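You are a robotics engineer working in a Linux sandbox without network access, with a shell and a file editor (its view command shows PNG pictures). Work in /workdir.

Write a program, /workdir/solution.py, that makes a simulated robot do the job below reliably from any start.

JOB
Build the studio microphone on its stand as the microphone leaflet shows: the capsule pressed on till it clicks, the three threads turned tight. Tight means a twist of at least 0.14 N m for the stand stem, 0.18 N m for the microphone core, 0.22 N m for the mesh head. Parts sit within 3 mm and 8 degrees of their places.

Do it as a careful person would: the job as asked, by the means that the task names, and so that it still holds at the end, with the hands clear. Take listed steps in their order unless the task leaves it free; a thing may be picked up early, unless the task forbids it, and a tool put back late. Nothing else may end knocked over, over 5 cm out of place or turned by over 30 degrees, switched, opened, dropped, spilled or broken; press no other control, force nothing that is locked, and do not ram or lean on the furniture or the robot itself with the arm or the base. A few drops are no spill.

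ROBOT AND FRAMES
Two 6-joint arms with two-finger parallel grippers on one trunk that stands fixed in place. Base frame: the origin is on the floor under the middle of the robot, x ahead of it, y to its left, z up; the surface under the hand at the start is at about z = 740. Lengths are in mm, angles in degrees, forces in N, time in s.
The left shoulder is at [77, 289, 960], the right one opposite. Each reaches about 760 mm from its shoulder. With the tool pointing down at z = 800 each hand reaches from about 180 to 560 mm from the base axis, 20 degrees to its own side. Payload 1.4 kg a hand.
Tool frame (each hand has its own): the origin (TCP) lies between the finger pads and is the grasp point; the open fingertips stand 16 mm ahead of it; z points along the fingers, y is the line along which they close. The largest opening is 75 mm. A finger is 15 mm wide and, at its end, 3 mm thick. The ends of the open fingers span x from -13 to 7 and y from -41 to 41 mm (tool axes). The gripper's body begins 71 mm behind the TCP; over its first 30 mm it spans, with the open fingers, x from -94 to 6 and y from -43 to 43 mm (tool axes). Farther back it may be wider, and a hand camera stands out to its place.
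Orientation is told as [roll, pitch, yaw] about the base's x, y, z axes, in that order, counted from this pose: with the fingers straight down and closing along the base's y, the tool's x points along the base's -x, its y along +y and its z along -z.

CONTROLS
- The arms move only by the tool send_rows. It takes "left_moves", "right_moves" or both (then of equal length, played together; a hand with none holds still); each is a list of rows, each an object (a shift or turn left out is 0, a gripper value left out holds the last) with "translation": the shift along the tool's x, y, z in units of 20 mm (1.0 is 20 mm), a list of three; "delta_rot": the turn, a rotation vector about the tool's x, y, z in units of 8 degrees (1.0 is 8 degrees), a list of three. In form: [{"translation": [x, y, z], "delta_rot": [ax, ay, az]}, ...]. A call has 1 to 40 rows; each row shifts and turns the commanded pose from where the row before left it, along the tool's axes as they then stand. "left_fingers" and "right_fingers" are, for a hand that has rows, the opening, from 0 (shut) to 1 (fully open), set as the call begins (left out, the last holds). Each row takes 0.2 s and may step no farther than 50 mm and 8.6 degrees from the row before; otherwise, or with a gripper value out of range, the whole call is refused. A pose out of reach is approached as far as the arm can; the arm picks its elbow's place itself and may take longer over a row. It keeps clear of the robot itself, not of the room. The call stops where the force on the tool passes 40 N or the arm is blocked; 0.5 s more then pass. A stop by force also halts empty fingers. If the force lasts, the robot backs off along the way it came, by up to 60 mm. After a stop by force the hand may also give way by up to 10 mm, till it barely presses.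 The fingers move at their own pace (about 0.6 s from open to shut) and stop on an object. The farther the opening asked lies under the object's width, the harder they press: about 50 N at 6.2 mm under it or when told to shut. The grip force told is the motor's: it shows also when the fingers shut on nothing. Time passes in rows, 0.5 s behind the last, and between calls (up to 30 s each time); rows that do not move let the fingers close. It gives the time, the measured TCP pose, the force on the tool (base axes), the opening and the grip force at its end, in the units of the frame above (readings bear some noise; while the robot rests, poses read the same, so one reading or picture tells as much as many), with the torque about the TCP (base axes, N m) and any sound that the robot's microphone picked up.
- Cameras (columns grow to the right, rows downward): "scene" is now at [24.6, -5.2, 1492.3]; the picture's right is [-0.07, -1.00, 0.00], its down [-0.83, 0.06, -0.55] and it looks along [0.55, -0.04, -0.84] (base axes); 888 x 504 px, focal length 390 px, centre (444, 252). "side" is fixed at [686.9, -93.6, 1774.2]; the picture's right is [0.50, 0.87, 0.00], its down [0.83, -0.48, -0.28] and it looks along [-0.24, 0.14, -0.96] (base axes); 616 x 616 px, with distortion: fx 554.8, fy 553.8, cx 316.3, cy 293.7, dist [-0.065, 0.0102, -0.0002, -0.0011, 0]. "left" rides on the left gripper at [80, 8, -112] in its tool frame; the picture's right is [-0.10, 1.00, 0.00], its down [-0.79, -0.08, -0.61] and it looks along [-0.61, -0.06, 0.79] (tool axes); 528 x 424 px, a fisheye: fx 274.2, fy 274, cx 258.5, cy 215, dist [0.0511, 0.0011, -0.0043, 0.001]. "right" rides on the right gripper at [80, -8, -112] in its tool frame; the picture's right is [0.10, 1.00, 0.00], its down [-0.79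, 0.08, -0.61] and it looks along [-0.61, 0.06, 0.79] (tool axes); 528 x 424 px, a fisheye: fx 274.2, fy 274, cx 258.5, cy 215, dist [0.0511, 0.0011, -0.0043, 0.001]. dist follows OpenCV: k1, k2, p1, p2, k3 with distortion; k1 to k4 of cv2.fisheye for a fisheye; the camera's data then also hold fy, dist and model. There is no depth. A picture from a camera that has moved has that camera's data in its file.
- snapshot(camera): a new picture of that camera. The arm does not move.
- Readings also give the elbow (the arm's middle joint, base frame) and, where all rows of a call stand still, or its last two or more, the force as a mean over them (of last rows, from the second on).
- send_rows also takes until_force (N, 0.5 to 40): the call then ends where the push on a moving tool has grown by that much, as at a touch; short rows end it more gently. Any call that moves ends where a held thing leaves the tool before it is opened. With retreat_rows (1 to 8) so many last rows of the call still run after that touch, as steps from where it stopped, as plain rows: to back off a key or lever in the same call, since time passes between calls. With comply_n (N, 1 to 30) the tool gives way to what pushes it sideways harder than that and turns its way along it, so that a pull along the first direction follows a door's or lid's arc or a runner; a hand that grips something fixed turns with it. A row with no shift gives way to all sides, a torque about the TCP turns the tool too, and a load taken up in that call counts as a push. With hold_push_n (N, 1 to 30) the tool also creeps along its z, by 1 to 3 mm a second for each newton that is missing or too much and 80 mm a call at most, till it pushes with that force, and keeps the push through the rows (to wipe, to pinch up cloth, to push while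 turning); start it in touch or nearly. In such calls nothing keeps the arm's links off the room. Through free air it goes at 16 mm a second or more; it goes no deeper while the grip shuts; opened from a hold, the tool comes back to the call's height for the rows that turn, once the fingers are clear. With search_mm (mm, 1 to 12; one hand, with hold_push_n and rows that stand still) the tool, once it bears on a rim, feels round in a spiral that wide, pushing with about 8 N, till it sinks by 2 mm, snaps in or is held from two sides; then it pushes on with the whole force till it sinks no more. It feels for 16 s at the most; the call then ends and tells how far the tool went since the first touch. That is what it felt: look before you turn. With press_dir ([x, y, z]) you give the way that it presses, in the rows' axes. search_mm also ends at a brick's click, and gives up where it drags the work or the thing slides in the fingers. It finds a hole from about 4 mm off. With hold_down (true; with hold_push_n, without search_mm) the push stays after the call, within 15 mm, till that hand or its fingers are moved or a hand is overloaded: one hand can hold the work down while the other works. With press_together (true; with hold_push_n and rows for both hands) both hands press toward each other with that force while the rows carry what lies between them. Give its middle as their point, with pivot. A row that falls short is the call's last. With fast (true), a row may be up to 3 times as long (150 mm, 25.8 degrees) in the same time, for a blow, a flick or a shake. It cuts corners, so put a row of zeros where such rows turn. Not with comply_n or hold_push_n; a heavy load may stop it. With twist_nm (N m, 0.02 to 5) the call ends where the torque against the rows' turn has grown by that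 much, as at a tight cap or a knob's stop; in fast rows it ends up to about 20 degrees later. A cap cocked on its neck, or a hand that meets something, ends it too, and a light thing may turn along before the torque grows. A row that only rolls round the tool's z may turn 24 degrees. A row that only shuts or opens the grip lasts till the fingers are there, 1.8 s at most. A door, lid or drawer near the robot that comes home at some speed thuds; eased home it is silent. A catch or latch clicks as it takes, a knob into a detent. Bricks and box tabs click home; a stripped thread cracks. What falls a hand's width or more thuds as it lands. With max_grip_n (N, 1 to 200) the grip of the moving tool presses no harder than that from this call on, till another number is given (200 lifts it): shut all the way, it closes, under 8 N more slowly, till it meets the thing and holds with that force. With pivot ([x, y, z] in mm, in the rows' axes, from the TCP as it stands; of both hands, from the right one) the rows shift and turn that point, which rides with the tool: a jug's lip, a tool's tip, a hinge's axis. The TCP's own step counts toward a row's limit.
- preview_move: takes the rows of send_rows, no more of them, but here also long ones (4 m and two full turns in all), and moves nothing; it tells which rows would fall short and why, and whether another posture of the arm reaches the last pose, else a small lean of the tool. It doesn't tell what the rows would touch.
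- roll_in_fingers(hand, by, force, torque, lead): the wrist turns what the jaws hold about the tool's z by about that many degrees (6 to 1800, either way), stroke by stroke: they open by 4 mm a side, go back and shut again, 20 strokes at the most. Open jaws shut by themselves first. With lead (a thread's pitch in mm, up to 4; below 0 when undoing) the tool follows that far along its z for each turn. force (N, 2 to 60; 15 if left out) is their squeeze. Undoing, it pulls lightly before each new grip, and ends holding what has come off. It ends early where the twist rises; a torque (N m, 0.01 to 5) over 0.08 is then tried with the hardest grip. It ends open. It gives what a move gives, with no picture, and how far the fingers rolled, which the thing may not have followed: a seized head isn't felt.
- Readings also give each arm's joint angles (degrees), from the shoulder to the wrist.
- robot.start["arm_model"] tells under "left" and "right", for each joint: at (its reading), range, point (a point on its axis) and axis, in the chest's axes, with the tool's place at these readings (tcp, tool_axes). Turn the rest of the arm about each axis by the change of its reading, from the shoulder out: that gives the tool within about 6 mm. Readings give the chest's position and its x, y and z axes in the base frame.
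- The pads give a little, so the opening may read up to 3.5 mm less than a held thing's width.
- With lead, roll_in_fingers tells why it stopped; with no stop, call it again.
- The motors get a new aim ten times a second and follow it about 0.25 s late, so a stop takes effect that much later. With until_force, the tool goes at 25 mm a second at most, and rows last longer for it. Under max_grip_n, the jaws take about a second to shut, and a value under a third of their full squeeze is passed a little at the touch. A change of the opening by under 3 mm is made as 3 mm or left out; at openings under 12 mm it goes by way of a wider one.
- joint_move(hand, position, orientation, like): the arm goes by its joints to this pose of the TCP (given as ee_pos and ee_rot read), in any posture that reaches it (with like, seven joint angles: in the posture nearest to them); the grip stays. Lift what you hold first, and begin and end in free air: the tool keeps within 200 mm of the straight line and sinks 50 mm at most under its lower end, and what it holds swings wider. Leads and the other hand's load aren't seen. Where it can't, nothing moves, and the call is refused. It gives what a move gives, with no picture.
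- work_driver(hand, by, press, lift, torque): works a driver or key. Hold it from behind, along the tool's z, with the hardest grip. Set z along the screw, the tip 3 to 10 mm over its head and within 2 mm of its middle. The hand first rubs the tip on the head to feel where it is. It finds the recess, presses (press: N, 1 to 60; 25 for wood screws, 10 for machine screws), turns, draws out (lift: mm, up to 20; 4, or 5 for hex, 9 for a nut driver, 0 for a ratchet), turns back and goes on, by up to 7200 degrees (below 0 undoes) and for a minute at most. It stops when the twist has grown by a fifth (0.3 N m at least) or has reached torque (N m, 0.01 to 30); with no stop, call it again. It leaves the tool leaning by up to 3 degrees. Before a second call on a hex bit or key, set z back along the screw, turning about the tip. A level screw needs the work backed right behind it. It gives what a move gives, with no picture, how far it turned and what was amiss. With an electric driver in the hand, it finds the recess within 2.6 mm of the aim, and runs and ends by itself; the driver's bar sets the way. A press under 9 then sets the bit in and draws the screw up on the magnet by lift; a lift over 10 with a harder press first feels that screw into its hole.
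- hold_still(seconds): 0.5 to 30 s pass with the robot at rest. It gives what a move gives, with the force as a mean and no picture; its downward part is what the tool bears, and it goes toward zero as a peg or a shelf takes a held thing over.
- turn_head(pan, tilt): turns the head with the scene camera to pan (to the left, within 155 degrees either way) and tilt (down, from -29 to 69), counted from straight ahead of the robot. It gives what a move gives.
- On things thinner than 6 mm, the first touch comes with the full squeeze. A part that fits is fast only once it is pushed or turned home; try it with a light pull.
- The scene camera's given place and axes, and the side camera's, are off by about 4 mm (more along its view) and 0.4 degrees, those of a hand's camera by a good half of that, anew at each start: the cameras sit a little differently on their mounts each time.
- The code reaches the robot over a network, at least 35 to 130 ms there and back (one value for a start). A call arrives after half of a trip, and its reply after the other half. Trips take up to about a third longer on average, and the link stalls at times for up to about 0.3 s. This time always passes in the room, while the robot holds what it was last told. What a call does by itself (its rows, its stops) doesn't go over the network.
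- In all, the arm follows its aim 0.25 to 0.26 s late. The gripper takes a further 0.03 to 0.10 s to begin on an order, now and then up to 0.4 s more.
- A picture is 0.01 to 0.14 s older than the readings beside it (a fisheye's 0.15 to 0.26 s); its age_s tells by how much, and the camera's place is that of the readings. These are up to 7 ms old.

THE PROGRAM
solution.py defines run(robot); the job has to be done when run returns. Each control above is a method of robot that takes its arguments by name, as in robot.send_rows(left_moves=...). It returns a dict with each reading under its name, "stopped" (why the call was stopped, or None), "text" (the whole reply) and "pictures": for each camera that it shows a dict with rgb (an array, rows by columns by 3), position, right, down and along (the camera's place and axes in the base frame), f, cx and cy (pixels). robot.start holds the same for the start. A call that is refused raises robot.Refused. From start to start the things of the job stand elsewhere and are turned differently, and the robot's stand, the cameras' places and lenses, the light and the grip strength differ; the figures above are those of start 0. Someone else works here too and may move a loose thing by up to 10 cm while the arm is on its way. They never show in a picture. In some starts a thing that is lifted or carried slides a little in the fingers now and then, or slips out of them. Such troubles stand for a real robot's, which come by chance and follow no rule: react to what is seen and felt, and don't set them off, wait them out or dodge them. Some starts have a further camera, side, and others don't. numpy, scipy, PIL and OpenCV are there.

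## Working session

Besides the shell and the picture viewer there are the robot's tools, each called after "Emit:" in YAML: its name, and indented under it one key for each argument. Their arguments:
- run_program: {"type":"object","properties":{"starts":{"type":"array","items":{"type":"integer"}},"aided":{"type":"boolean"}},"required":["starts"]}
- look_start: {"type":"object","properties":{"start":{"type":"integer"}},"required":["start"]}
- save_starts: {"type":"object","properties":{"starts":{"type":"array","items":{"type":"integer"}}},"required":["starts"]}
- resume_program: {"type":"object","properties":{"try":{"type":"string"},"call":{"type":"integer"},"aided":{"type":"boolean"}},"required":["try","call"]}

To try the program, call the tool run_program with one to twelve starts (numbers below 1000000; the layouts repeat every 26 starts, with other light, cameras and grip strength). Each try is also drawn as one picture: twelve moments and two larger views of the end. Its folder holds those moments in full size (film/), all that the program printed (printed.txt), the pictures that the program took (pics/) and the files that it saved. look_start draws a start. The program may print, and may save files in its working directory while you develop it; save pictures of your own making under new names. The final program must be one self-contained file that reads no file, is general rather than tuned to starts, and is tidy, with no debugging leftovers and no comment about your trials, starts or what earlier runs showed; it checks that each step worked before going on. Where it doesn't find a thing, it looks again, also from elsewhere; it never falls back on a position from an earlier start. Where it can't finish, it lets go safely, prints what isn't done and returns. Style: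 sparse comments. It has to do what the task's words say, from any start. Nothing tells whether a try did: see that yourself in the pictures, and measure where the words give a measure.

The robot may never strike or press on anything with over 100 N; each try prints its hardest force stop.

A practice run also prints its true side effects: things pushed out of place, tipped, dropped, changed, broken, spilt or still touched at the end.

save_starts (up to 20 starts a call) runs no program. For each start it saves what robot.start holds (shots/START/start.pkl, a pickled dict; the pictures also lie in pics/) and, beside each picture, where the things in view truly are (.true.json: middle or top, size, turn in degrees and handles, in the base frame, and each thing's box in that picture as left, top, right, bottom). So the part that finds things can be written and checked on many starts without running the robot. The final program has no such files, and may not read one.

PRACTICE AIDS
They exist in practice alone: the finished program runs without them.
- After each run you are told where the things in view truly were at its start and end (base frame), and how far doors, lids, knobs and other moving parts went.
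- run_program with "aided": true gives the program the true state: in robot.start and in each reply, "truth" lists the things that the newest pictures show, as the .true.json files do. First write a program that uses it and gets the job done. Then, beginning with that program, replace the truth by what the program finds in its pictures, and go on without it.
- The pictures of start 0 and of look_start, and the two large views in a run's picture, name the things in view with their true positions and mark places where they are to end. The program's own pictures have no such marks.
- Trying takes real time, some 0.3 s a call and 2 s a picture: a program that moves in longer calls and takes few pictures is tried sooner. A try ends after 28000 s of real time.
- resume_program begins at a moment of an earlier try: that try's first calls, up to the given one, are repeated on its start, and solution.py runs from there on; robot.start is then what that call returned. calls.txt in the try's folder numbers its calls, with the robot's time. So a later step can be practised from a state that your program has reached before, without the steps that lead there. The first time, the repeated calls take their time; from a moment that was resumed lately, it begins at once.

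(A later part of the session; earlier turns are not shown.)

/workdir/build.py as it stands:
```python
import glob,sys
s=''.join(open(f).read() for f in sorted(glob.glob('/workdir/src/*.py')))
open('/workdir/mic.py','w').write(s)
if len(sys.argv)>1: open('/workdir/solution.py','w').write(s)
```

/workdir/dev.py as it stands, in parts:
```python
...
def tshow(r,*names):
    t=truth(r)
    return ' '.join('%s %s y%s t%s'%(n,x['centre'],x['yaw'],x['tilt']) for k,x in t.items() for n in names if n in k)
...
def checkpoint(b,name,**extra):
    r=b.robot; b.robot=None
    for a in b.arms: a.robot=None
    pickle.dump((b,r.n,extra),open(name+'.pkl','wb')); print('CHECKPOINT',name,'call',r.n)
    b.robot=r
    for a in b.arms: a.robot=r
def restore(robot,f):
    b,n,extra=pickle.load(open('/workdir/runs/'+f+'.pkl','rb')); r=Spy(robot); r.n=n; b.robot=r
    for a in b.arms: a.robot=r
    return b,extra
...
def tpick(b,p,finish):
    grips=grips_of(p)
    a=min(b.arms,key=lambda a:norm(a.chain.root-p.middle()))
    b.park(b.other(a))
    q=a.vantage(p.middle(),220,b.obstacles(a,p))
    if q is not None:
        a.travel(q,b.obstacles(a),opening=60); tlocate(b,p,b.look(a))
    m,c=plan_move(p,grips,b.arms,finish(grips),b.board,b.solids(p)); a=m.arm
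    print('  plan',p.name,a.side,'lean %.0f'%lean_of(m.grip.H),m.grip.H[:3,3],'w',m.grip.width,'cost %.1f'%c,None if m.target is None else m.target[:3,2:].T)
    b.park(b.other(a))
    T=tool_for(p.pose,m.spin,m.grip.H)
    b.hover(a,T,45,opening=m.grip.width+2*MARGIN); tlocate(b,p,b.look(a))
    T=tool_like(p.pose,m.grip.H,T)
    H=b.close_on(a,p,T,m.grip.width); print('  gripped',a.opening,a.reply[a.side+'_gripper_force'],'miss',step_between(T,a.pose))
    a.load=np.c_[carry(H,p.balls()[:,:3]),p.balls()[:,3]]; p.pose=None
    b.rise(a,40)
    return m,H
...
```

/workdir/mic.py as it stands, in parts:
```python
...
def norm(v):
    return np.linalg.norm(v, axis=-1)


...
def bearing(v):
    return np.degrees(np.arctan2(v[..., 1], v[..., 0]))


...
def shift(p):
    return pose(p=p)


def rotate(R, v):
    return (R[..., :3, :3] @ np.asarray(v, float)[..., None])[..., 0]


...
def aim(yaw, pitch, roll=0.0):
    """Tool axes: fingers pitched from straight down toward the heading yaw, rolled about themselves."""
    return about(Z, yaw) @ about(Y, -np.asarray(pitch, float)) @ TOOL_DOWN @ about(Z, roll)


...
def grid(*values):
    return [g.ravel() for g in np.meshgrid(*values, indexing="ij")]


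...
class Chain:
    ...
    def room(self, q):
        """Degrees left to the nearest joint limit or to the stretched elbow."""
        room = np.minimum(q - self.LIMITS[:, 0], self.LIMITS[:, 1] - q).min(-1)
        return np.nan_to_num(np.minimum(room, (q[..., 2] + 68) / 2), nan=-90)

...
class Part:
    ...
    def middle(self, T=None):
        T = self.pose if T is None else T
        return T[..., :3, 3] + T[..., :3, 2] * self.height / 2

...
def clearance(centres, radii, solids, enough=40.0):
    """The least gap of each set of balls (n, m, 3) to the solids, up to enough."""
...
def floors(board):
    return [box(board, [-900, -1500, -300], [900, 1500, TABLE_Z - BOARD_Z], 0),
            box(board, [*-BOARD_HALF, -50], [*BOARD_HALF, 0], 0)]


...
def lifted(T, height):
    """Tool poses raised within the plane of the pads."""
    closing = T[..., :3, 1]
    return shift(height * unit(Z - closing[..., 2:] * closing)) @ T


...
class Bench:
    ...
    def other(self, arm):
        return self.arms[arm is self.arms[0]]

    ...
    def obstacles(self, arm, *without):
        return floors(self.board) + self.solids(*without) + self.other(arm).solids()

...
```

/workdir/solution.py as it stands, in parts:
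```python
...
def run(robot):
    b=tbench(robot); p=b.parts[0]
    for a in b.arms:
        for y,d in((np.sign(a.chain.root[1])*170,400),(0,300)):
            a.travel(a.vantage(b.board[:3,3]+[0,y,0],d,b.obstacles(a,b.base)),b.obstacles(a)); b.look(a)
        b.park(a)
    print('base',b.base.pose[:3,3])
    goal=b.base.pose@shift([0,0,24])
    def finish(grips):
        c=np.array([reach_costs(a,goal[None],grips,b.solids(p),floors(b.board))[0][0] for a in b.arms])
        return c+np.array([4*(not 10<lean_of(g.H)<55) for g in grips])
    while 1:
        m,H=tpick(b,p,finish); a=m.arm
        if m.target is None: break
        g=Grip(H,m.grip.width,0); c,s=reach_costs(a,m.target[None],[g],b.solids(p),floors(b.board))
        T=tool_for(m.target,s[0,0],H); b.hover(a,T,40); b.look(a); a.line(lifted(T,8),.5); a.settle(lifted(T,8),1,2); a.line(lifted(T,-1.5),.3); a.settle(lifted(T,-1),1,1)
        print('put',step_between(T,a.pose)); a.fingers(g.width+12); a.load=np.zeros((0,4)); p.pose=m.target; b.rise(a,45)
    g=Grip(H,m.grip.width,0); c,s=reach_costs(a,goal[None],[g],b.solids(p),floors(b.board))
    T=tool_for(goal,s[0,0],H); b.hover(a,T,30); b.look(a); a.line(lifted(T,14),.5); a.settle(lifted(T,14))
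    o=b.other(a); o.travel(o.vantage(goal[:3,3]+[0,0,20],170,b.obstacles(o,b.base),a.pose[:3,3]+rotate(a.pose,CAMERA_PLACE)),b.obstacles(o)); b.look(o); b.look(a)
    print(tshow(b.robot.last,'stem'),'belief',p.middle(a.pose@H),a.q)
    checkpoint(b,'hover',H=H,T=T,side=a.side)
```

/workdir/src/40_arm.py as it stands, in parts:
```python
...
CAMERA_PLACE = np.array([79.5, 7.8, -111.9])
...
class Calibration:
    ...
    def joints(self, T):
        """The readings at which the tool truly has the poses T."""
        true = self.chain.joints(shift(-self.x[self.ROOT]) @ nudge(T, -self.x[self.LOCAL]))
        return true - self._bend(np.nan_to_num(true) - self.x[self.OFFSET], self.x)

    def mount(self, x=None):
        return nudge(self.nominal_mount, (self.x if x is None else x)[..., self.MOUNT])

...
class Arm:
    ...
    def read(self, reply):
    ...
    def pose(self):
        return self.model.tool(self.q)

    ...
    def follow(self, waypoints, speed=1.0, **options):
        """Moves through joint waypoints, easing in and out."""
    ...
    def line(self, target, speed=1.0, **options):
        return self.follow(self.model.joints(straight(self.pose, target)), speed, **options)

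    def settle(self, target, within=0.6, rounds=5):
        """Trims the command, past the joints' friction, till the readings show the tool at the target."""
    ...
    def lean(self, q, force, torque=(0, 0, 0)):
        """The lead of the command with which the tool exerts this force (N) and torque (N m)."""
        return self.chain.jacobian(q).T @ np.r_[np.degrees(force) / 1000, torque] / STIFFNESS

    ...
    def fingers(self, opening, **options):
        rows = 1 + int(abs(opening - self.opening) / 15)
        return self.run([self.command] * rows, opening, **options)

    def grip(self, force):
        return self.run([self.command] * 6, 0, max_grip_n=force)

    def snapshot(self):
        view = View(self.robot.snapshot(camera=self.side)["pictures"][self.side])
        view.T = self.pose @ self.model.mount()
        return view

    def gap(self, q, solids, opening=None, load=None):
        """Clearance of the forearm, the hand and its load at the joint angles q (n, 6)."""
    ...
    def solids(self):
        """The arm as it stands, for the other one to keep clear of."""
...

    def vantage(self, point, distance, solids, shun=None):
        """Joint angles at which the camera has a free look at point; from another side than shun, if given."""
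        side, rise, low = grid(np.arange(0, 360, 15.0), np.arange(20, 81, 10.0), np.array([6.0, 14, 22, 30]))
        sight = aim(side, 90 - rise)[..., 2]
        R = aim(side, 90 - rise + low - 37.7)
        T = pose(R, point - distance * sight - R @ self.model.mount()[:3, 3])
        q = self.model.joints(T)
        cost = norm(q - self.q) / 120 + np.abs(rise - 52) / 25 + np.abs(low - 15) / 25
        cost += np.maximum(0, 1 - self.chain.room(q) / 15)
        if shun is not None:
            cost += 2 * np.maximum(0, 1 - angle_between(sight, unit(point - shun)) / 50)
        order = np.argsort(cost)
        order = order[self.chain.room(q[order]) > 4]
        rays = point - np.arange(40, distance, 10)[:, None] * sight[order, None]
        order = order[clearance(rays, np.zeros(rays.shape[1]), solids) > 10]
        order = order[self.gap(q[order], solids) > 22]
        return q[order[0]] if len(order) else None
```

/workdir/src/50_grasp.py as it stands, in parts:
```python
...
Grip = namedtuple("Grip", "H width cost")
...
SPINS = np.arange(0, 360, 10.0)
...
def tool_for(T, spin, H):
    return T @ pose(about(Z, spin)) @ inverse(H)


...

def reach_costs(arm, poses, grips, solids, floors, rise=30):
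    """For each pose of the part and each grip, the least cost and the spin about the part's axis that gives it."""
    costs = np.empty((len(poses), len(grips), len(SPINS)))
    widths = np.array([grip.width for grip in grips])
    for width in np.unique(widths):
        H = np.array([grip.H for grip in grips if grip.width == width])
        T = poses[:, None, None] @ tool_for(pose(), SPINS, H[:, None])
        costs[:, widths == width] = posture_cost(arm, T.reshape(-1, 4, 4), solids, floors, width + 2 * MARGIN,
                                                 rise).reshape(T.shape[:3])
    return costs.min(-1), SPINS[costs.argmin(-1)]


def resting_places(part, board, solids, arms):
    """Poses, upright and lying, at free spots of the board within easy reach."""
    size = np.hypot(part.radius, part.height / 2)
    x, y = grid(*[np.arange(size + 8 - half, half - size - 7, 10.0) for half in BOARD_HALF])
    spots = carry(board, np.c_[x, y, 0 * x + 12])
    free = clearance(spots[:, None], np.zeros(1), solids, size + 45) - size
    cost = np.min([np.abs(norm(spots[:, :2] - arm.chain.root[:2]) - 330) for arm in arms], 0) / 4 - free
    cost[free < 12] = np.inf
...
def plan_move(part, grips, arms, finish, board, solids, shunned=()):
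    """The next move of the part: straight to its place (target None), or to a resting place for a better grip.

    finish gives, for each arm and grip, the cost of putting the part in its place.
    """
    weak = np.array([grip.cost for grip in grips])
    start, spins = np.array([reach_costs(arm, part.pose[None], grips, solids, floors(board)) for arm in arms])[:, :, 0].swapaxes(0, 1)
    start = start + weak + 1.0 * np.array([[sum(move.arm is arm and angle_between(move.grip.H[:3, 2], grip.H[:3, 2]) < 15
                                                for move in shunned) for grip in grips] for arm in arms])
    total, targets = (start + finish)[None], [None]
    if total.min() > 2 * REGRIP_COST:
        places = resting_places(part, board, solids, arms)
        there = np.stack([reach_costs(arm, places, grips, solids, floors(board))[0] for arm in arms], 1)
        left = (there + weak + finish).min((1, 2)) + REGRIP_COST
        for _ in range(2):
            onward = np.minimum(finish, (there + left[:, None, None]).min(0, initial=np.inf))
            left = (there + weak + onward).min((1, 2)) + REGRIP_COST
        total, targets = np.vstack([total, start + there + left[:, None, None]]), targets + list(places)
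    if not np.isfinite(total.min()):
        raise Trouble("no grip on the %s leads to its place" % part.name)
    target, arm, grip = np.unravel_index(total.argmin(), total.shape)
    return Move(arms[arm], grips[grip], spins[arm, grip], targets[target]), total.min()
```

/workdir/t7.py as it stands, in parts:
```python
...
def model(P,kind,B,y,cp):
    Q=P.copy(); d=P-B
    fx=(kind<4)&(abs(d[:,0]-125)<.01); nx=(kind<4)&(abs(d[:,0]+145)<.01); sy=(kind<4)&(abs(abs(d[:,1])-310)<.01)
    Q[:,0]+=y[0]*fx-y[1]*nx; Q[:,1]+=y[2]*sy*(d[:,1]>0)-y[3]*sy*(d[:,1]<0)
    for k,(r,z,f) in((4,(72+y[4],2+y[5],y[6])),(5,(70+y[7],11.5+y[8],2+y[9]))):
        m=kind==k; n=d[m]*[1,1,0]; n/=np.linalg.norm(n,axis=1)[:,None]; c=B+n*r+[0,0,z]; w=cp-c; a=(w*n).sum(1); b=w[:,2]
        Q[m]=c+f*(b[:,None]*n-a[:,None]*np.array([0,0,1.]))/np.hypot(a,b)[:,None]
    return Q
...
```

Emit:
run_program:
  starts: [6]
  aided: true

```text
start 6: the program crashed; ended at 89 s after 54 calls; force stops 0; side effects: mic stem is still touched; picture: runs/016_start6/film.png
truly, at the start (base frame, mm): rubber damper middle [497.0, 349.0, 753.0], turned -62.0 degrees; microphone sleeve middle [363.0, 290.0, 776.0], turned 0.0 degrees; trim ring middle [444.0, -242.0, 756.0], turned 157.0 degrees; pop shield middle [492.0, -210.0, 852.0], turned -90.0 degrees; stand stem middle [434.0, 253.0, 764.0], turned -90.0 degrees; microphone core middle [541.0, 205.0, 771.0], turned 80.0 degrees; microphone capsule middle [515.0, -136.0, 762.0], turned -27.0 degrees; mesh head middle [549.0, 7.0, 775.0], turned -93.0 degrees; microphone stand base middle [430.0, 30.0, 768.0], turned -90.0 degrees; microphone work board middle [420.0, 30.0, 754.0], turned -90.0 degrees
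truly, at the end (base frame, mm): rubber damper middle [497.0, 349.0, 753.0], turned -62.0 degrees; microphone sleeve middle [363.0, 290.0, 776.0], turned 0.0 degrees; trim ring middle [444.0, -242.0, 756.0], turned 158.0 degrees; pop shield middle [492.0, -210.0, 852.0], turned -90.0 degrees; stand stem middle [432.0, 32.0, 818.0], turned -125.0 degrees; microphone core middle [541.0, 205.0, 771.0], turned 80.0 degrees; microphone capsule middle [515.0, -136.0, 762.0], turned -26.0 degrees; mesh head middle [549.0, 7.0, 775.0], turned -93.0 degrees; microphone stand base middle [430.0, 30.0, 768.0], turned -90.0 degrees; microphone work board middle [420.0, 30.0, 754.0], turned -90.0 degrees; folded orange t-shirt middle [423.0, -406.0, 750.0], turned -91.0 degrees; folded orange t-shirt middle [413.0, -410.0, 771.0], turned -89.0 degrees; yellow block middle [465.0, 758.0, 752.0], turned -86.0 degrees
base [430.1  30.1 752. ]
  locate stand stem err [-0.2 -0.7  0.6] axis [1.0, -0.01, 0.02] [5096, 2417]
  plan stand stem left lean 110 [24.9  0.   1. ] w 24.0 cost 2.1 [[  0.7  -0.7   0. ]
 [304.3 -16.8 764. ]]
  locate stand stem err [0.5 0.1 0.4] axis [1.0, -0.0, 0.01] [4572, 2977]
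  gripped 22.4 27.6 miss [ 0.2 -0.6  0.  -0.   0.2  0. ]
put [ 0.3 -0.   0.6  0.   0.1 -0.1]
  locate stand stem err [ 0.3 -1.   0.3] axis [0.72, -0.69, -0.02] [6368, 2852]
  plan stand stem right lean 50 [11.6  0.  19.9] w 24.0 cost 0.8 None
  locate stand stem err [ 0.4 -0.7  0.6] axis [0.7, -0.71, 0.02] [6208, 3009]
  gripped 22.8 29.4 miss [ 1.4  0.4  1.2 -0.1 -0.3 -0.2]
Traceback (most recent call last):
  File "solution.py", line 23, in run
    o=b.other(a); o.travel(o.vantage(goal[:3,3]+[0,0,20],170,b.obstacles(o,b.base),a.pose[:3,3]+rotate(a.pose,CAMERA_PLACE)),b.obstacles(o)); b.look(o); b.look(a)
                  ~~~~~~~~^^^^^^^^^^^^^^^^^^^^^^^^^^^^^^^^^^^^^^^^^^^^^^^^^^^^^^^^^^^^^^^^^^^^^^^^^^^^^^^^^^^^^^^^^^^^^^^^^^^^^^^^^^^^^^^^^^
  File "/workdir/mic.py", line 1089, in travel
    if not self.follow(self.route(goal, solids), speed, **options):
                       ~~~~~~~~~~^^^^^^^^^^^^^^
  File "/workdir/mic.py", line 1080, in route
    pairs = [(a, b) for a in reached(self.q) for b in reached(goal)]
                                                      ~~~~~~~^^^^^^
  File "/workdir/mic.py", line 1077, in reached
    least = min(self.gap(end[None], solids)[0], 12) - 1.5
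                         ~~~^^^^^^
TypeError: 'NoneType' object is not subscriptable
```

View /workdir/runs/016_start6/film.png

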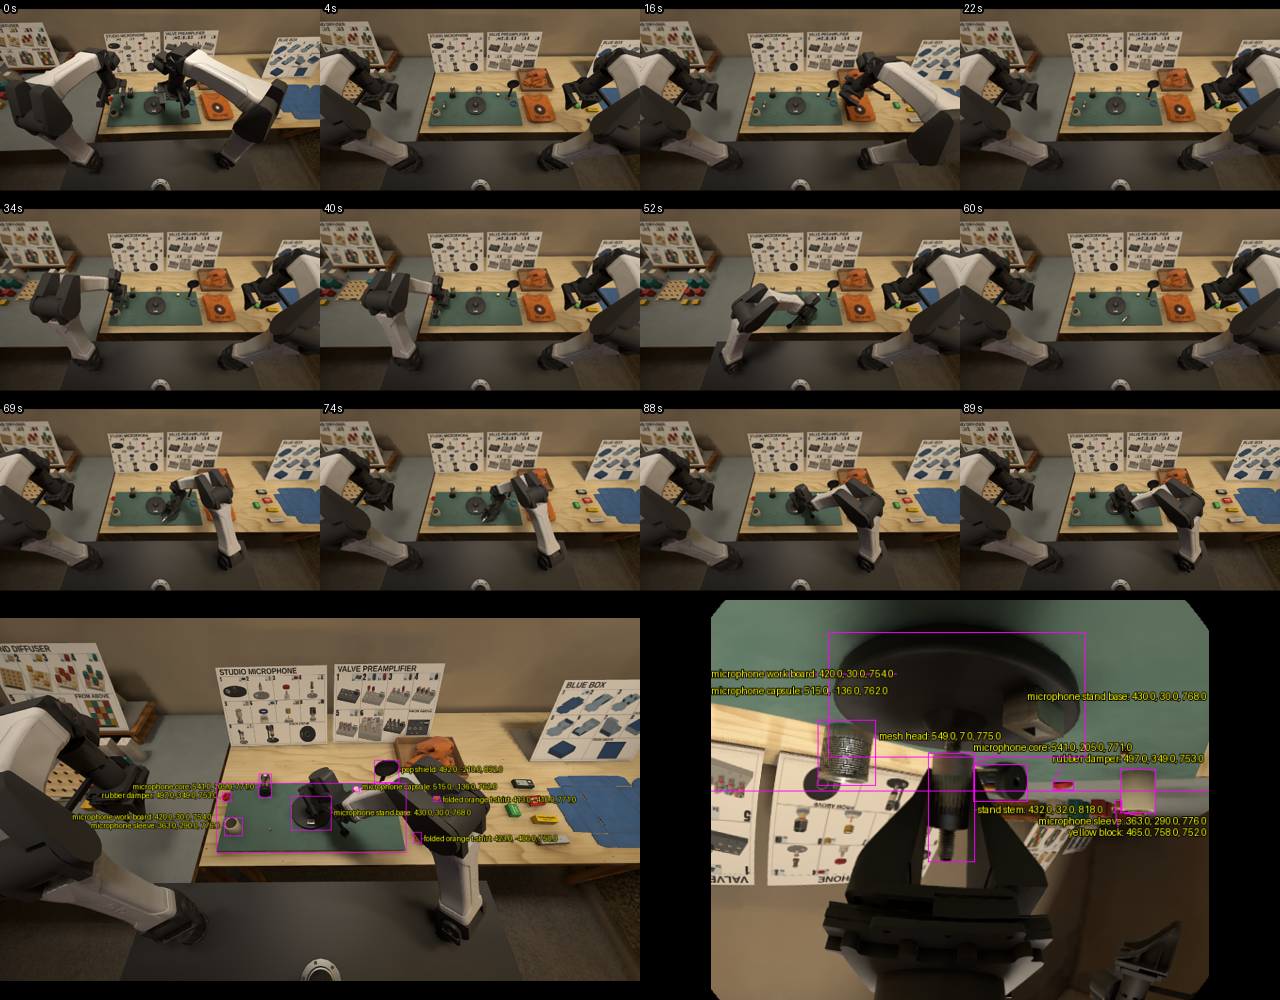

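```bash
cd /workdir; python3 - <<'EOF'
p='/workdir/src/40_arm.py'; s=open(p).read()
i=s.index('    def vantage(')
s=s[:i]+'''    def vantage(self, point, distance, solids, screens, shun=None, rise=52):
        """Joint angles for a look at point past the screens, and its cost; across the sight from shun, if given."""
        side, up, low, far = grid(np.arange(0, 360, 15.0), np.arange(5, 81, 10.0), np.array([-10.0, 2, 14, 26]),
                                  np.array([1, 1.25, 1.6, 2.1]))
        sight = aim(side, 90 - up)[..., 2]
        R = aim(side, 90 - up + low - 37.7)
        q = self.model.joints(pose(R, point - (distance * far)[:, None] * sight - R @ self.model.mount()[:3, 3]))
        cost = norm(q - self.q) / 150 + np.abs(up - rise) / 25 + np.abs(low - 12) / 25 + 2.5 * np.log(far)
        cost += np.maximum(0, 1 - self.chain.room(q) / 15)
        if shun is not None:
            cost += 4 * np.cos(np.radians(side - bearing(point - shun))) ** 2
        keep = np.flatnonzero(self.chain.room(q) > 4)
        keep = keep[self.gap(q[keep], solids) > 18]
        if not len(keep):
            return None, np.inf
        rays = point - (np.linspace(0.12, 1, 36) * distance * far[keep, None])[..., None] * sight[keep, None]
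        free = clearance(rays, np.zeros(36), [screen._replace(pad=0) for screen in screens])
        cost = cost[keep] + np.clip(14 - free, 0, 20) / 3
        return q[keep[cost.argmin()]], cost.min()
'''
open(p,'w').write(s)
p='/workdir/dev.py'; s=open(p).read()
s=s.replace("q=a.vantage(p.middle(),220,b.obstacles(a,p))","q=a.vantage(p.middle(),220,b.obstacles(a),b.solids(p))[0]")
open(p,'w').write(s)
p='/workdir/solution.py'; s=open(p).read()
s=s.replace("d,b.obstacles(a,b.base))","d,b.obstacles(a),b.solids(b.base))[0]").replace("170,b.obstacles(o,b.base),a.pose[:3,3]+rotate(a.pose,CAMERA_PLACE))","170,b.obstacles(o),b.solids(b.base)+a.solids(),a.pose[:3,3]+rotate(a.pose,CAMERA_PLACE),25)[0]").replace("lifted(T,14)","lifted(T,17)")
open(p,'w').write(s)
EOF
python3 build.py; cp solution.py x_stem.py
```

```text
(no output)
```

Emit:
run_program:
  starts: [6]
  aided: true

```text
start 6: the program ran to its end; ended at 126 s after 80 calls; force stops 0; side effects: mic stem is still touched; picture: runs/017_start6/film.png
truly, at the start (base frame, mm): rubber damper middle [497.0, 349.0, 753.0], turned -62.0 degrees; microphone sleeve middle [363.0, 290.0, 776.0], turned 0.0 degrees; trim ring middle [444.0, -242.0, 756.0], turned 157.0 degrees; pop shield middle [492.0, -210.0, 852.0], turned -90.0 degrees; stand stem middle [434.0, 253.0, 764.0], turned -90.0 degrees; microphone core middle [541.0, 205.0, 771.0], turned 80.0 degrees; microphone capsule middle [515.0, -136.0, 762.0], turned -27.0 degrees; mesh head middle [549.0, 7.0, 775.0], turned -93.0 degrees; microphone stand base middle [430.0, 30.0, 768.0], turned -90.0 degrees; microphone work board middle [420.0, 30.0, 754.0], turned -90.0 degrees
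truly, at the end (base frame, mm): rubber damper middle [497.0, 350.0, 753.0], turned -62.0 degrees; microphone sleeve middle [363.0, 290.0, 776.0], turned 0.0 degrees; trim ring middle [444.0, -242.0, 756.0], turned 158.0 degrees; pop shield middle [492.0, -210.0, 852.0], turned -90.0 degrees; stand stem middle [431.0, 31.0, 824.0], turned -155.0 degrees; microphone core middle [541.0, 205.0, 771.0], turned 80.0 degrees; microphone capsule middle [515.0, -136.0, 762.0], turned -26.0 degrees; mesh head middle [549.0, 7.0, 775.0], turned -93.0 degrees; microphone stand base middle [430.0, 30.0, 768.0], turned -90.0 degrees; microphone work board middle [420.0, 30.0, 754.0], turned -90.0 degrees; folded orange t-shirt middle [423.0, -406.0, 750.0], turned -91.0 degrees; folded orange t-shirt middle [413.0, -410.0, 771.0], turned -89.0 degrees; microphone leaflet middle [862.0, 178.0, 873.0], turned -88.0 degrees
base [429.8  29.9 752. ]
  locate stand stem err [-0.1 -0.6  0.8] axis [1.0, 0.0, 0.03] [5364, 2894]
  plan stand stem left lean 110 [24.9  0.   1. ] w 24.0 cost 2.1 [[  0.7  -0.7   0. ]
 [304.3 -16.8 764. ]]
  locate stand stem err [ 0.4 -0.   0. ] axis [1.0, -0.01, 0.0] [4595, 2568]
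  gripped 22.4 28.0 miss [-1.3  0.3 -0.3  0.1 -0.   0.1]
put [-1.4  0.4  1.2 -0.2  0.1 -0. ]
  locate stand stem err [-0.1 -1.6  0.5] axis [0.73, -0.68, -0.04] [6437, 2391]
  plan stand stem right lean 60 [27.1  0.  25.3] w 24.0 cost 2.0 [[   0.     0.     1. ]
 [ 406.2 -148.8  752. ]]
  locate stand stem err [ 0.  -1.2  0. ] axis [0.7, -0.71, -0.0] [5774, 2317]
  gripped 22.4 27.8 miss [-0.  -0.2  0.4 -0.1  0.1  0.1]
put [ 1.5  0.3  0.8  0.1 -0.3 -0. ]
  locate stand stem err [ 0.5 -0.3  0. ] axis [0.0, 0.0, 1.0] [2163, 2163]
  plan stand stem right lean 20 [12.6  0.  37.4] w 24.0 cost 0.0 None
  locate stand stem err [-0.1 -0.7  0. ] axis [0.0, 0.0, 1.0] [2050, 2050]
  gripped 22.8 27.1 miss [-0.9 -0.1 -1.4  0.1  0.1  0. ]
stem [431.0, 31.0, 824.0] y-155.0 t0 belief [430.7  30.4 823.6] [ 41.7  46.8 -17.5 -48.6   1.4   3.3]
CHECKPOINT hover call 80
```

```bash
cd /workdir; cat > solution.py <<'EOF'
import sys
sys.path.insert(0,'/workdir')
from dev import *
def run(robot):
    b,e=restore(robot,'017_start6/hover'); a=b.arms[e['side']=='right']; o=b.other(a); H,T=e['H'],e['T']
    np.set_printoptions(precision=1)
    def show(tag,pic=False):
        P=a.pose@H; s='%s bottom %s tilt %s eff %s'%(tag,P[:3,3]-b.base.pose[:3,3],np.degrees(P[:2,2]),(a.effort*[1,1,1,100,100,100]).round(0))
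        if pic: b.robot.snapshot(camera=o.side); s+=' '+tshow(b.robot.last,'stem')
        print(s,[k for k in a.reply if 'sound' in k or 'hear' in k])
    for dy in (4,3,2,1,0):
        G=shift([0,dy,0])@T
        a.line(lifted(G,13),.4); a.settle(lifted(G,13),.5,4); show('dy%d hover'%dy)
        for h in (8,5,2):
            a.line(lifted(G,h),.3); show('   h%d'%h)
        a.follow([a.q+a.lean(a.q,[0,0,-5])],.3); show('   5N',True)
    print(a.reply['text'])
    checkpoint(b,'on',H=H,T=T,side=a.side)
EOF
```

```text
(no output)
```

Emit:
resume_program:
  try: "017_start6"
  call: 80
  aided: true

```text
start 6: the program ran to its end; ended at 170 s after 48 calls; force stops 0; side effects: mic stem is still touched; picture: runs/018_start6/film.png
truly, at the start (base frame, mm): rubber damper middle [497.0, 349.0, 753.0], turned -62.0 degrees; microphone sleeve middle [363.0, 290.0, 776.0], turned 0.0 degrees; trim ring middle [444.0, -242.0, 756.0], turned 157.0 degrees; pop shield middle [492.0, -210.0, 852.0], turned -90.0 degrees; stand stem middle [434.0, 253.0, 764.0], turned -90.0 degrees; microphone core middle [541.0, 205.0, 771.0], turned 80.0 degrees; microphone capsule middle [515.0, -136.0, 762.0], turned -27.0 degrees; mesh head middle [549.0, 7.0, 775.0], turned -93.0 degrees; microphone stand base middle [430.0, 30.0, 768.0], turned -90.0 degrees; microphone work board middle [420.0, 30.0, 754.0], turned -90.0 degrees
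truly, at the end (base frame, mm): rubber damper middle [497.0, 350.0, 752.0], turned -62.0 degrees; microphone sleeve middle [363.0, 290.0, 776.0], turned 0.0 degrees; trim ring middle [444.0, -242.0, 756.0], turned 158.0 degrees; pop shield middle [493.0, -210.0, 852.0], turned -90.0 degrees; stand stem middle [430.0, 30.0, 810.0], turned -154.0 degrees; microphone core middle [541.0, 205.0, 771.0], turned 80.0 degrees; microphone capsule middle [515.0, -136.0, 762.0], turned -26.0 degrees; mesh head middle [549.0, 7.0, 775.0], turned -93.0 degrees; microphone stand base middle [430.0, 30.0, 768.0], turned -90.0 degrees; microphone work board middle [420.0, 30.0, 754.0], turned -90.0 degrees; folded orange t-shirt middle [423.0, -406.0, 750.0], turned -91.0 degrees; folded orange t-shirt middle [413.0, -410.0, 771.0], turned -89.0 degrees
.   0. -60.  65.   0.] []
   h5 bottom [-1.3  2.  32.4] tilt [0.1 0. ] eff [ 1.  1. -1. -5.  4. -2.] []
   h2 bottom [-1.3  2.  32.3] tilt [0.1 0. ] eff [ -1.  -1.  -3.  39. -46.  -3.] []
   5N bottom [-1.8  1.5 31.6] tilt [0.2 0.1] eff [  1.   2.  -5. -37.  35.  -3.] stem [430.0, 33.0, 816.0] y-155.0 t0 []
dy2 hover bottom [-0.9  1.1 37.3] tilt [0.  0.1] eff [ -0.   1.   2. -17.  -0.  -5.] []
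   h8 bottom [-1.5  0.5 33.1] tilt [0.1 0.2] eff [  2.   2.  -0. -40.  47.  -1.] []
   h5 bottom [-1.6  0.4 31.3] tilt [0.1 0.2] eff [  2.   2.  -1. -29.  36.  -0.] []
   h2 bottom [-1.6  0.5 31.2] tilt [0.1 0.2] eff [ -0.  -0.  -2.  21. -24.  -2.] []
   5N bottom [-2.2 -1.1 25.7] tilt [0.3 0.7] eff [ -1.  -0.  -3.   7. -15.  -2.] stem [430.0, 30.0, 810.0] y-155.0 t0 []
dy1 hover bottom [-0.5  0.1 35.5] tilt [-0.   0.2] eff [  -6.   -6.    0.  144. -163.   -4.] []
   h8 bottom [-1.6  0.  33.2] tilt [0.2 0.1] eff [-0.  1. -1. -8. -9. -4.] []
   h5 bottom [-1.3 -0.4 31.4] tilt [0.2 0.1] eff [ -0.   0.  -1.   6. -18.  -2.] []
   h2 bottom [-1.3 -0.5 30.7] tilt [0.2 0.1] eff [ -1.  -1.  -2.  41. -45.  -2.] []
   5N bottom [-1.8 -1.4 26.1] tilt [0.3 0.4] eff [  1.   1.  -3. -23.  25.  -1.] stem [430.0, 30.0, 810.0] y-154.0 t0 []
dy0 hover bottom [-0.7 -1.2 33.7] tilt [0.2 0.2] eff [  -6.   -4.    0.  116. -149.   -3.] []
   h8 bottom [-1.6 -2.  29.6] tilt [0.2 0.2] eff [  3.   3.   1. -78.  85.  -0.] []
   h5 bottom [-1.7 -2.1 29.6] tilt [0.3 0.3] eff [ -0.   0.  -1.   8. -13.  -2.] []
   h2 bottom [-1.1 -1.5 26.4] tilt [0.2 0.2] eff [ -1.  -1.  -1.  32. -38.  -2.] []
   5N bottom [-1.8 -1.7 25.3] tilt [0.3 0.2] eff [  3.   3.  -4. -84.  77.  -1.] stem [430.0, 30.0, 810.0] y-154.0 t0 []
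time: 169.8
left_ee_pos: [361.6, 127.5, 863.0]
left_ee_rot: [5.9, -52.9, -65.1]
left_wrist_force: [0.4, -0.3, 0.4]
left_moment: [0.01, 0.01, -0.01]
left_gripper_width: 35.6
left_gripper_force: 0.1
left_joint angles: [19.2, 0.2, 0.0, 147.5, -13.8, 60.0, -30.0]
left_elbow: [80.1, 293.2, 1224.0]
right_ee_pos: [426.6, 26.6, 816.4]
right_ee_rot: [0.2, -18.9, 45.1]
right_wrist_force: [-5.4, -4.6, 4.1]
right_moment: [-0.03, 0.0, -0.07]
right_gripper_width: 22.8
right_gripper_force: 26.7
right_joint angles: [41.5, 47.7, 0.0, 74.4, 39.0, 88.6, -3.3]
right_elbow: [221.0, -157.0, 1138.1]
right joints allow a turn about the tool's z of: [120.0, -110.0]
chest position: [-0.1, 0.1, 960.0]
chest axes: [[1.0, 0.0, 0.0], [0.0, 1.0, 0.0], [0.0, 0.0, 1.0]]
head pan, tilt: [-0.1, 58.0]
CHECKPOINT on call 128
```

```bash
cd /workdir; python3 - <<'EOF'
p='/workdir/src/50_grasp.py'; s=open(p).read()
s=s.replace('''def reach_costs(arm, poses, grips, solids, floors, rise=30):
    """For each pose of the part and each grip, the least cost and the spin about the part's axis that gives it."""''','''def reach_costs(arm, poses, grips, solids, floors, rise=30):
    """The cost for each pose of the part, each grip and each spin about the part's axis."""''')
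s=s.replace("    return costs.min(-1), SPINS[costs.argmin(-1)]\n",'''    return costs


def strokes(costs, limit=3.5):
    """For each spin, through how many degrees the hand can turn clockwise from there."""
    free, left = costs < limit, np.zeros(costs.shape)
    for _ in SPINS:
        left = np.where(free & np.roll(free, 1, -1), np.roll(left, 1, -1) + SPINS[1], 0)
    return left
''')
s=s.replace('''    start, spins = np.array([reach_costs(arm, part.pose[None], grips, solids, floors(board)) for arm in arms])[:, :, 0].swapaxes(0, 1)
    start = start + weak''','''    start = np.array([reach_costs(arm, part.pose[None], grips, solids, floors(board))[0] for arm in arms])
    spins = SPINS[start.argmin(-1)]
    start = start.min(-1) + weak''')
s=s.replace("floors(board))[0] for arm in arms], 1)","floors(board)).min(-1) for arm in arms], 1)")
open(p,'w').write(s)
EOF
python3 build.py
cat > solution.py <<'EOF'
import sys
sys.path.insert(0,'/workdir')
from dev import *
def run(robot):
    b,e=restore(robot,'018_start6/on'); a=b.arms[e['side']=='right']; o=b.other(a); H,T=e['H'],e['T']; p=b.parts[0]
    np.set_printoptions(precision=1)
    def show(tag,pic=False):
        P=a.pose@H; s='%s z %.1f yaw %.1f lead %s Mz %.2f w %.1f'%(tag,P[2,3]-752,bearing(P[:3,0]),(a.command-a.q-a.lean(a.q,[0,0,-3]))[3:],a.torque[2],a.opening)
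        if pic: b.robot.snapshot(camera=o.side); s+=' '+tshow(b.robot.last,'stem','base')
        print(s,[(k,v) for k,v in a.reply.items() if 'sound' in k or 'hear' in k or (k=='stopped' and v)])
    P=b.base.pose@shift([0,0,26])
    c=reach_costs(a,P[None],[Grip(H,24,0)],b.solids(p)+o.solids(),floors(b.board),0)[0,0]; L=strokes(c); k=L.argmax(); print(L.max(),SPINS[k])
    now=bearing((a.pose@H)[:3,0])
    for n in range(7):
        a.grip(8)
        end=SPINS[k]-L[k]; span=(now-end)%360
        for s0 in np.arange(0,span,60):
            Q=a.model.joints(tool_for(P,now-np.linspace(s0,min(s0+60,span),12),H))
            a.follow([q+a.lean(q,[0,0,-3]) for q in Q],.6); show('  n%d %d'%(n,s0),s0+60>=span)
        a.follow([Q[-1]]); a.fingers(36)
        a.follow(a.model.joints(tool_for(P,end+np.arange(0,L[k]+1,5),H))); now=SPINS[k]; a.settle(tool_for(P,now,H),1,1)
    checkpoint(b,'on',H=H,T=T,side=a.side)
EOF
```

```text
(no output)
```

Emit:
resume_program:
  try: "018_start6"
  call: 128
  aided: true

```text
start 6: the program ran to its end; ended at 313 s after 62 calls; force stops 0; side effects: none; picture: runs/019_start6/film.png
truly, at the start (base frame, mm): rubber damper middle [497.0, 349.0, 753.0], turned -62.0 degrees; microphone sleeve middle [363.0, 290.0, 776.0], turned 0.0 degrees; trim ring middle [444.0, -242.0, 756.0], turned 157.0 degrees; pop shield middle [492.0, -210.0, 852.0], turned -90.0 degrees; stand stem middle [434.0, 253.0, 764.0], turned -90.0 degrees; microphone core middle [541.0, 205.0, 771.0], turned 80.0 degrees; microphone capsule middle [515.0, -136.0, 762.0], turned -27.0 degrees; mesh head middle [549.0, 7.0, 775.0], turned -93.0 degrees; microphone stand base middle [430.0, 30.0, 768.0], turned -90.0 degrees;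 microphone work board middle [420.0, 30.0, 754.0], turned -90.0 degrees
truly, at the end (base frame, mm): rubber damper middle [497.0, 350.0, 752.0], turned -63.0 degrees; microphone sleeve middle [363.0, 290.0, 776.0], turned 0.0 degrees; trim ring middle [444.0, -242.0, 756.0], turned 157.0 degrees; pop shield middle [493.0, -210.0, 852.0], turned -90.0 degrees; stand stem middle [430.0, 30.0, 806.0], turned -61.0 degrees; microphone core middle [541.0, 205.0, 771.0], turned 80.0 degrees; microphone capsule middle [515.0, -136.0, 762.0], turned -27.0 degrees; mesh head middle [549.0, 7.0, 775.0], turned -93.0 degrees; microphone stand base middle [430.0, 30.0, 768.0], turned -90.0 degrees; microphone work board middle [420.0, 30.0, 754.0], turned -90.0 degrees; folded orange t-shirt middle [423.0, -406.0, 750.0], turned -91.0 degrees; folded orange t-shirt middle [413.0, -410.0, 771.0], turned -89.0 degrees; microphone leaflet middle [862.0, 178.0, 873.0], turned -88.0 degrees
160.0 150.0
  n0 0 z 25.3 yaw -9.7 lead [-0.  -1.1 -0.4] Mz 0.09 w 23.2 []
  n0 60 z 25.9 yaw -9.7 lead [-0.1 -1.  -0.4] Mz 0.07 w 23.2 stem [430.0, 30.0, 809.0] y148.0 t0 base [430.0, 30.0, 768.0] y-90.0 t0 []
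  n1 0 z 24.1 yaw 89.8 lead [-0.3 -0.2 -0.1] Mz 0.09 w 23.6 []
  n1 60 z 23.6 yaw 30.4 lead [-0.4 -0.6 -0.4] Mz 0.07 w 23.6 []
  n1 120 z 23.2 yaw -9.7 lead [ 0.4 -0.9 -0.3] Mz 0.10 w 23.6 stem [430.0, 30.0, 809.0] y-10.0 t0 base [430.0, 30.0, 768.0] y-90.0 t0 []
  n2 0 z 21.5 yaw 90.4 lead [-0.1 -0.5 -0.5] Mz 0.10 w 23.2 []
  n2 60 z 21.0 yaw 30.4 lead [ 0.8 -0.4 -0.4] Mz 0.05 w 23.2 []
  n2 120 z 21.0 yaw -9.8 lead [ 1.  -0.7 -0.3] Mz 0.08 w 23.2 stem [430.0, 30.0, 808.0] y-172.0 t0 base [430.0, 30.0, 768.0] y-90.0 t0 []
  n3 0 z 25.4 yaw 90.3 lead [-0.2 -0.7 -0.5] Mz 0.09 w 23.2 []
  n3 60 z 24.6 yaw 30.3 lead [ 0.4 -0.7 -0.3] Mz 0.09 w 23.2 []
  n3 120 z 24.4 yaw -9.6 lead [ 1.2 -0.8 -0.5] Mz 0.05 w 23.2 stem [430.0, 30.0, 807.0] y34.0 t0 base [430.0, 30.0, 768.0] y-90.0 t0 []
  n4 0 z 23.3 yaw 90.1 lead [ 0.3 -0.6 -0.5] Mz 0.06 w 23.6 []
  n4 60 z 22.3 yaw 30.4 lead [ 0.3 -0.6 -0.4] Mz 0.07 w 23.2 []
  n4 120 z 22.0 yaw -9.6 lead [ 0.4 -1.1 -0.4] Mz 0.05 w 23.2 stem [430.0, 30.0, 807.0] y-114.0 t0 base [430.0, 30.0, 768.0] y-90.0 t0 []
  n5 0 z 24.4 yaw 90.1 lead [ 0.  -0.5 -0.5] Mz 0.04 w 23.2 []
  n5 60 z 23.2 yaw 30.5 lead [ 0.1 -0.6 -0.5] Mz 0.09 w 23.2 []
  n5 120 z 23.0 yaw -9.5 lead [ 0.7 -1.  -0.5] Mz 0.01 w 23.2 stem [430.0, 30.0, 806.0] y96.0 t0 base [430.0, 30.0, 768.0] y-90.0 t0 []
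  n6 0 z 24.4 yaw 90.6 lead [-0.6 -0.6 -0.8] Mz 0.11 w 23.2 []
  n6 60 z 24.5 yaw 30.4 lead [ 0.1 -0.7 -0.4] Mz 0.07 w 23.2 []
  n6 120 z 24.2 yaw -9.4 lead [ 0.9 -1.2 -0.8] Mz 0.05 w 23.2 stem [430.0, 30.0, 806.0] y-60.0 t0 base [430.0, 30.0, 768.0] y-90.0 t0 []
CHECKPOINT on call 190
```

```bash
cd /workdir; sed -i "s#018_start6/on#019_start6/on#; s/range(7)/range(4)/; s/np.arange(0,span,60)/np.arange(0,span,40)/; s/s0+60/s0+40/g; s/span=(now-end)%360/span=(now-end)%360-.5/" solution.py
```

```text
(no output)
```

Emit:
resume_program:
  try: "019_start6"
  call: 190
  aided: true

```text
start 6: the program ran to its end; ended at 405 s after 40 calls; force stops 0; side effects: none; picture: runs/020_start6/film.png
truly, at the start (base frame, mm): rubber damper middle [497.0, 349.0, 753.0], turned -62.0 degrees; microphone sleeve middle [363.0, 290.0, 776.0], turned 0.0 degrees; trim ring middle [444.0, -242.0, 756.0], turned 157.0 degrees; pop shield middle [492.0, -210.0, 852.0], turned -90.0 degrees; stand stem middle [434.0, 253.0, 764.0], turned -90.0 degrees; microphone core middle [541.0, 205.0, 771.0], turned 80.0 degrees; microphone capsule middle [515.0, -136.0, 762.0], turned -27.0 degrees; mesh head middle [549.0, 7.0, 775.0], turned -93.0 degrees; microphone stand base middle [430.0, 30.0, 768.0], turned -90.0 degrees; microphone work board middle [420.0, 30.0, 754.0], turned -90.0 degrees
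truly, at the end (base frame, mm): rubber damper middle [497.0, 350.0, 752.0], turned -63.0 degrees; microphone sleeve middle [363.0, 290.0, 776.0], turned 0.0 degrees; trim ring middle [444.0, -242.0, 756.0], turned 157.0 degrees; pop shield middle [493.0, -210.0, 852.0], turned -90.0 degrees; stand stem middle [430.0, 30.0, 805.0], turned -145.0 degrees; microphone core middle [541.0, 205.0, 771.0], turned 80.0 degrees; microphone capsule middle [515.0, -136.0, 762.0], turned -27.0 degrees; mesh head middle [549.0, 7.0, 775.0], turned -93.0 degrees; microphone stand base middle [430.0, 30.0, 768.0], turned -90.0 degrees; microphone work board middle [420.0, 30.0, 754.0], turned -90.0 degrees; folded orange t-shirt middle [423.0, -406.0, 750.0], turned -91.0 degrees; folded orange t-shirt middle [413.0, -410.0, 771.0], turned -89.0 degrees; microphone leaflet middle [862.0, 178.0, 873.0], turned -88.0 degrees
160.0 150.0
  n0 0 z 23.3 yaw 110.4 lead [-0.6 -0.2 -0.8] Mz 0.04 w 23.6 []
  n0 40 z 22.9 yaw 70.6 lead [-0.1 -0.4 -0.9] Mz 0.12 w 23.6 []
  n0 80 z 21.9 yaw 30.5 lead [ 0.1 -0.8 -0.4] Mz 0.08 w 23.2 []
  n0 120 z 22.0 yaw -8.0 lead [ 0.9 -1.5 -1.3] Mz 0.10 w 23.6 stem [430.0, 30.0, 805.0] y-136.0 t0 base [430.0, 30.0, 768.0] y-90.0 t0 []
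  n1 0 z 22.3 yaw 111.2 lead [ 0.6 -0.5 -1.4] Mz 0.11 w 23.2 []
  n1 40 z 21.4 yaw 71.0 lead [-0.8 -0.6 -1.4] Mz 0.11 w 23.6 []
  n1 80 z 20.8 yaw 31.0 lead [-0.1 -0.7 -1. ] Mz 0.10 w 23.2 []
  n1 120 z 21.1 yaw -8.3 lead [-0.1 -1.6 -0.9] Mz 0.14 w 23.2 stem [430.0, 30.0, 805.0] y-140.0 t0 base [430.0, 30.0, 768.0] y-90.0 t0 []
  n2 0 z 24.0 yaw 111.0 lead [ 0.1 -0.5 -1.2] Mz 0.11 w 23.2 []
  n2 40 z 22.7 yaw 70.7 lead [-0.7 -0.6 -1.2] Mz 0.17 w 23.6 []
  n2 80 z 22.0 yaw 30.8 lead [-0.3 -0.9 -1. ] Mz 0.12 w 23.6 []
  n2 120 z 22.4 yaw -8.0 lead [ 0.  -2.  -1.3] Mz 0.11 w 23.2 stem [430.0, 30.0, 805.0] y-140.0 t0 base [430.0, 30.0, 768.0] y-90.0 t0 []
  n3 0 z 22.1 yaw 110.3 lead [ 0.3 -0.7 -0.7] Mz -0.01 w 23.2 []
  n3 40 z 21.3 yaw 71.2 lead [-0.9 -0.8 -1.6] Mz 0.14 w 23.6 []
  n3 80 z 20.9 yaw 30.9 lead [-0.3 -1.  -0.9] Mz 0.14 w 23.6 []
  n3 120 z 20.8 yaw -8.4 lead [-0.2 -2.1 -0.6] Mz 0.08 w 23.2 stem [430.0, 30.0, 805.0] y-145.0 t0 base [430.0, 30.0, 768.0] y-90.0 t0 []
CHECKPOINT on call 230
```

```bash
cd /workdir; cat > solution.py <<'EOF'
import sys
sys.path.insert(0,'/workdir')
from dev import *
def run(robot):
    b,e=restore(robot,'020_start6/on'); a=b.arms[e['side']=='right']; o=b.other(a); H,T=e['H'],e['T']; p=b.parts[0]
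    np.set_printoptions(precision=1)
    def show(tag,pic=False):
        P=a.pose@H; s='%s yaw %.1f lead %s Mz %.2f F %.0f'%(tag,bearing(P[:3,0]),(a.command-a.q-a.lean(a.q,[0,0,-3])),a.torque[2],a.reply['right_gripper_force'])
        if pic: b.robot.snapshot(camera=o.side); s+=' '+tshow(b.robot.last,'stem','base')
        print(s,[(k,v) for k,v in a.reply.items() if 'sound' in k or 'hear' in k or (k=='stopped' and v)])
    P=b.base.pose@shift([0,0,24]); now=150
    for F in (14,20,28,200):
        a.grip(F); print('grip',F)
        for s0,s1 in ((0,2),(2,4),(4,7),(7,15)):
            Q=a.model.joints(tool_for(P,now-np.linspace(s0,s1,4),H))
            a.follow([q+a.lean(q,[0,0,-3]) for q in Q],.2); show('  %d'%s1,s1>5)
        a.fingers(36); now-=15; a.follow([Q[-1]])
    print(a.reply['text'][-600:])
EOF
```

```text
(no output)
```

Emit:
resume_program:
  try: "020_start6"
  call: 230
  aided: true

```text
start 6: the program ran to its end; ended at 450 s after 36 calls; force stops 0; side effects: none; picture: runs/021_start6/film.png
truly, at the start (base frame, mm): rubber damper middle [497.0, 349.0, 753.0], turned -62.0 degrees; microphone sleeve middle [363.0, 290.0, 776.0], turned 0.0 degrees; trim ring middle [444.0, -242.0, 756.0], turned 157.0 degrees; pop shield middle [492.0, -210.0, 852.0], turned -90.0 degrees; stand stem middle [434.0, 253.0, 764.0], turned -90.0 degrees; microphone core middle [541.0, 205.0, 771.0], turned 80.0 degrees; microphone capsule middle [515.0, -136.0, 762.0], turned -27.0 degrees; mesh head middle [549.0, 7.0, 775.0], turned -93.0 degrees; microphone stand base middle [430.0, 30.0, 768.0], turned -90.0 degrees; microphone work board middle [420.0, 30.0, 754.0], turned -90.0 degrees
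truly, at the end (base frame, mm): rubber damper middle [497.0, 350.0, 752.0], turned -63.0 degrees; microphone sleeve middle [363.0, 290.0, 776.0], turned 0.0 degrees; trim ring middle [444.0, -242.0, 756.0], turned 157.0 degrees; pop shield middle [493.0, -210.0, 852.0], turned -90.0 degrees; stand stem middle [430.0, 30.0, 805.0], turned -155.0 degrees; microphone core middle [541.0, 205.0, 771.0], turned 80.0 degrees; microphone capsule middle [515.0, -136.0, 762.0], turned -27.0 degrees; mesh head middle [549.0, 7.0, 775.0], turned -93.0 degrees; microphone stand base middle [430.0, 30.0, 768.0], turned -91.0 degrees; microphone work board middle [420.0, 30.0, 754.0], turned -90.0 degrees; folded orange t-shirt middle [423.0, -406.0, 750.0], turned -91.0 degrees; folded orange t-shirt middle [413.0, -410.0, 771.0], turned -89.0 degrees
grip 14
  2 yaw 149.1 lead [ 0.3  0.8 -1.1  0.4  0.3 -1.3] Mz 0.11 F 12 []
  4 yaw 147.3 lead [ 0.2  0.5 -0.5 -0.2  0.2 -1.6] Mz 0.10 F 11 []
  7 yaw 144.2 lead [ 0.2  0.9 -1.3  0.5  0.1 -1.4] Mz 0.06 F 11 stem [430.0, 30.0, 805.0] y-145.0 t0 base [430.0, 30.0, 768.0] y-90.0 t0 []
  15 yaw 136.4 lead [ 0.2  0.5 -0.7 -0.  -0.1 -1.7] Mz 0.15 F 12 stem [430.0, 30.0, 805.0] y-146.0 t0 base [430.0, 30.0, 768.0] y-90.0 t0 []
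grip 20
  2 yaw 134.6 lead [ 0.3  0.9 -1.   0.  -0.  -2.1] Mz 0.22 F 17 []
  4 yaw 132.7 lead [ 0.4  0.8 -0.9 -0.  -0.  -2.2] Mz 0.19 F 16 []
  7 yaw 129.4 lead [ 0.3  0.9 -1.1  0.1 -0.1 -1.9] Mz 0.30 F 17 stem [430.0, 30.0, 805.0] y-149.0 t0 base [430.0, 30.0, 768.0] y-90.0 t0 []
  15 yaw 121.3 lead [ 0.3  0.6 -0.5 -0.3 -0.3 -1.8] Mz 0.15 F 17 stem [430.0, 30.0, 805.0] y-149.0 t0 base [430.0, 30.0, 768.0] y-90.0 t0 []
grip 28
  2 yaw 119.6 lead [ 0.4  0.5 -0.6 -0.3 -0.2 -2.1] Mz 0.17 F 26 []
  4 yaw 118.0 lead [ 0.4  0.4 -0.4 -0.5 -0.4 -2.5] Mz 0.25 F 26 []
  7 yaw 114.9 lead [ 0.4  0.7 -0.8 -0.1 -0.4 -2.4] Mz 0.27 F 26 stem [430.0, 30.0, 805.0] y-153.0 t0 base [430.0, 30.0, 768.0] y-90.0 t0 []
  15 yaw 106.7 lead [ 0.3  0.8 -1.   0.  -0.7 -2.2] Mz 0.31 F 25 stem [430.0, 30.0, 805.0] y-155.0 t0 base [430.0, 30.0, 768.0] y-90.0 t0 []
grip 200
  2 yaw 104.4 lead [ 0.5  0.6 -0.7 -0.4 -0.2 -1.9] Mz 0.16 F 57 []
  4 yaw 103.0 lead [ 0.6  0.5 -0.5 -0.7 -0.5 -2.7] Mz 0.25 F 57 []
  7 yaw 100.6 lead [ 0.5  0.6 -0.6 -0.8 -0.5 -3.3] Mz 0.42 F 57 stem [430.0, 30.0, 805.0] y-155.0 t0 base [430.0, 30.0, 768.0] y-90.0 t0 []
  15 yaw 93.6 lead [ 0.6  0.6 -0.7 -1.1 -0.7 -4.3] Mz 0.62 F 57 stem [430.0, 30.0, 805.0] y-155.0 t0 base [430.0, 30.0, 768.0] y-91.0 t0 []
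eft_gripper_force: 0.0
left_joint angles: [19.2, 0.0, 0.0, 147.5, -14.0, 59.9, -30.2]
left_elbow: [79.1, 293.2, 1224.1]
right_ee_pos: [424.8, 19.8, 815.5]
right_ee_rot: [1.7, -17.7, 85.2]
right_wrist_force: [3.5, 3.2, -0.8]
right_moment: [-0.02, 0.06, 0.04]
right_gripper_width: 35.6
right_gripper_force: 0.1
right_joint angles: [40.1, 50.7, 0.0, 68.5, 49.3, 76.3, -44.0]
right_elbow: [232.1, -154.9, 1127.2]
right joints allow a turn about the tool's z of: [170.0, -70.0]
chest position: [-0.1, 0.1, 960.0]
chest axes: [[1.0, 0.0, 0.0], [0.0, 1.0, 0.0], [0.0, 0.0, 1.0]]
head pan, tilt: [-0.1, 58.0]
```

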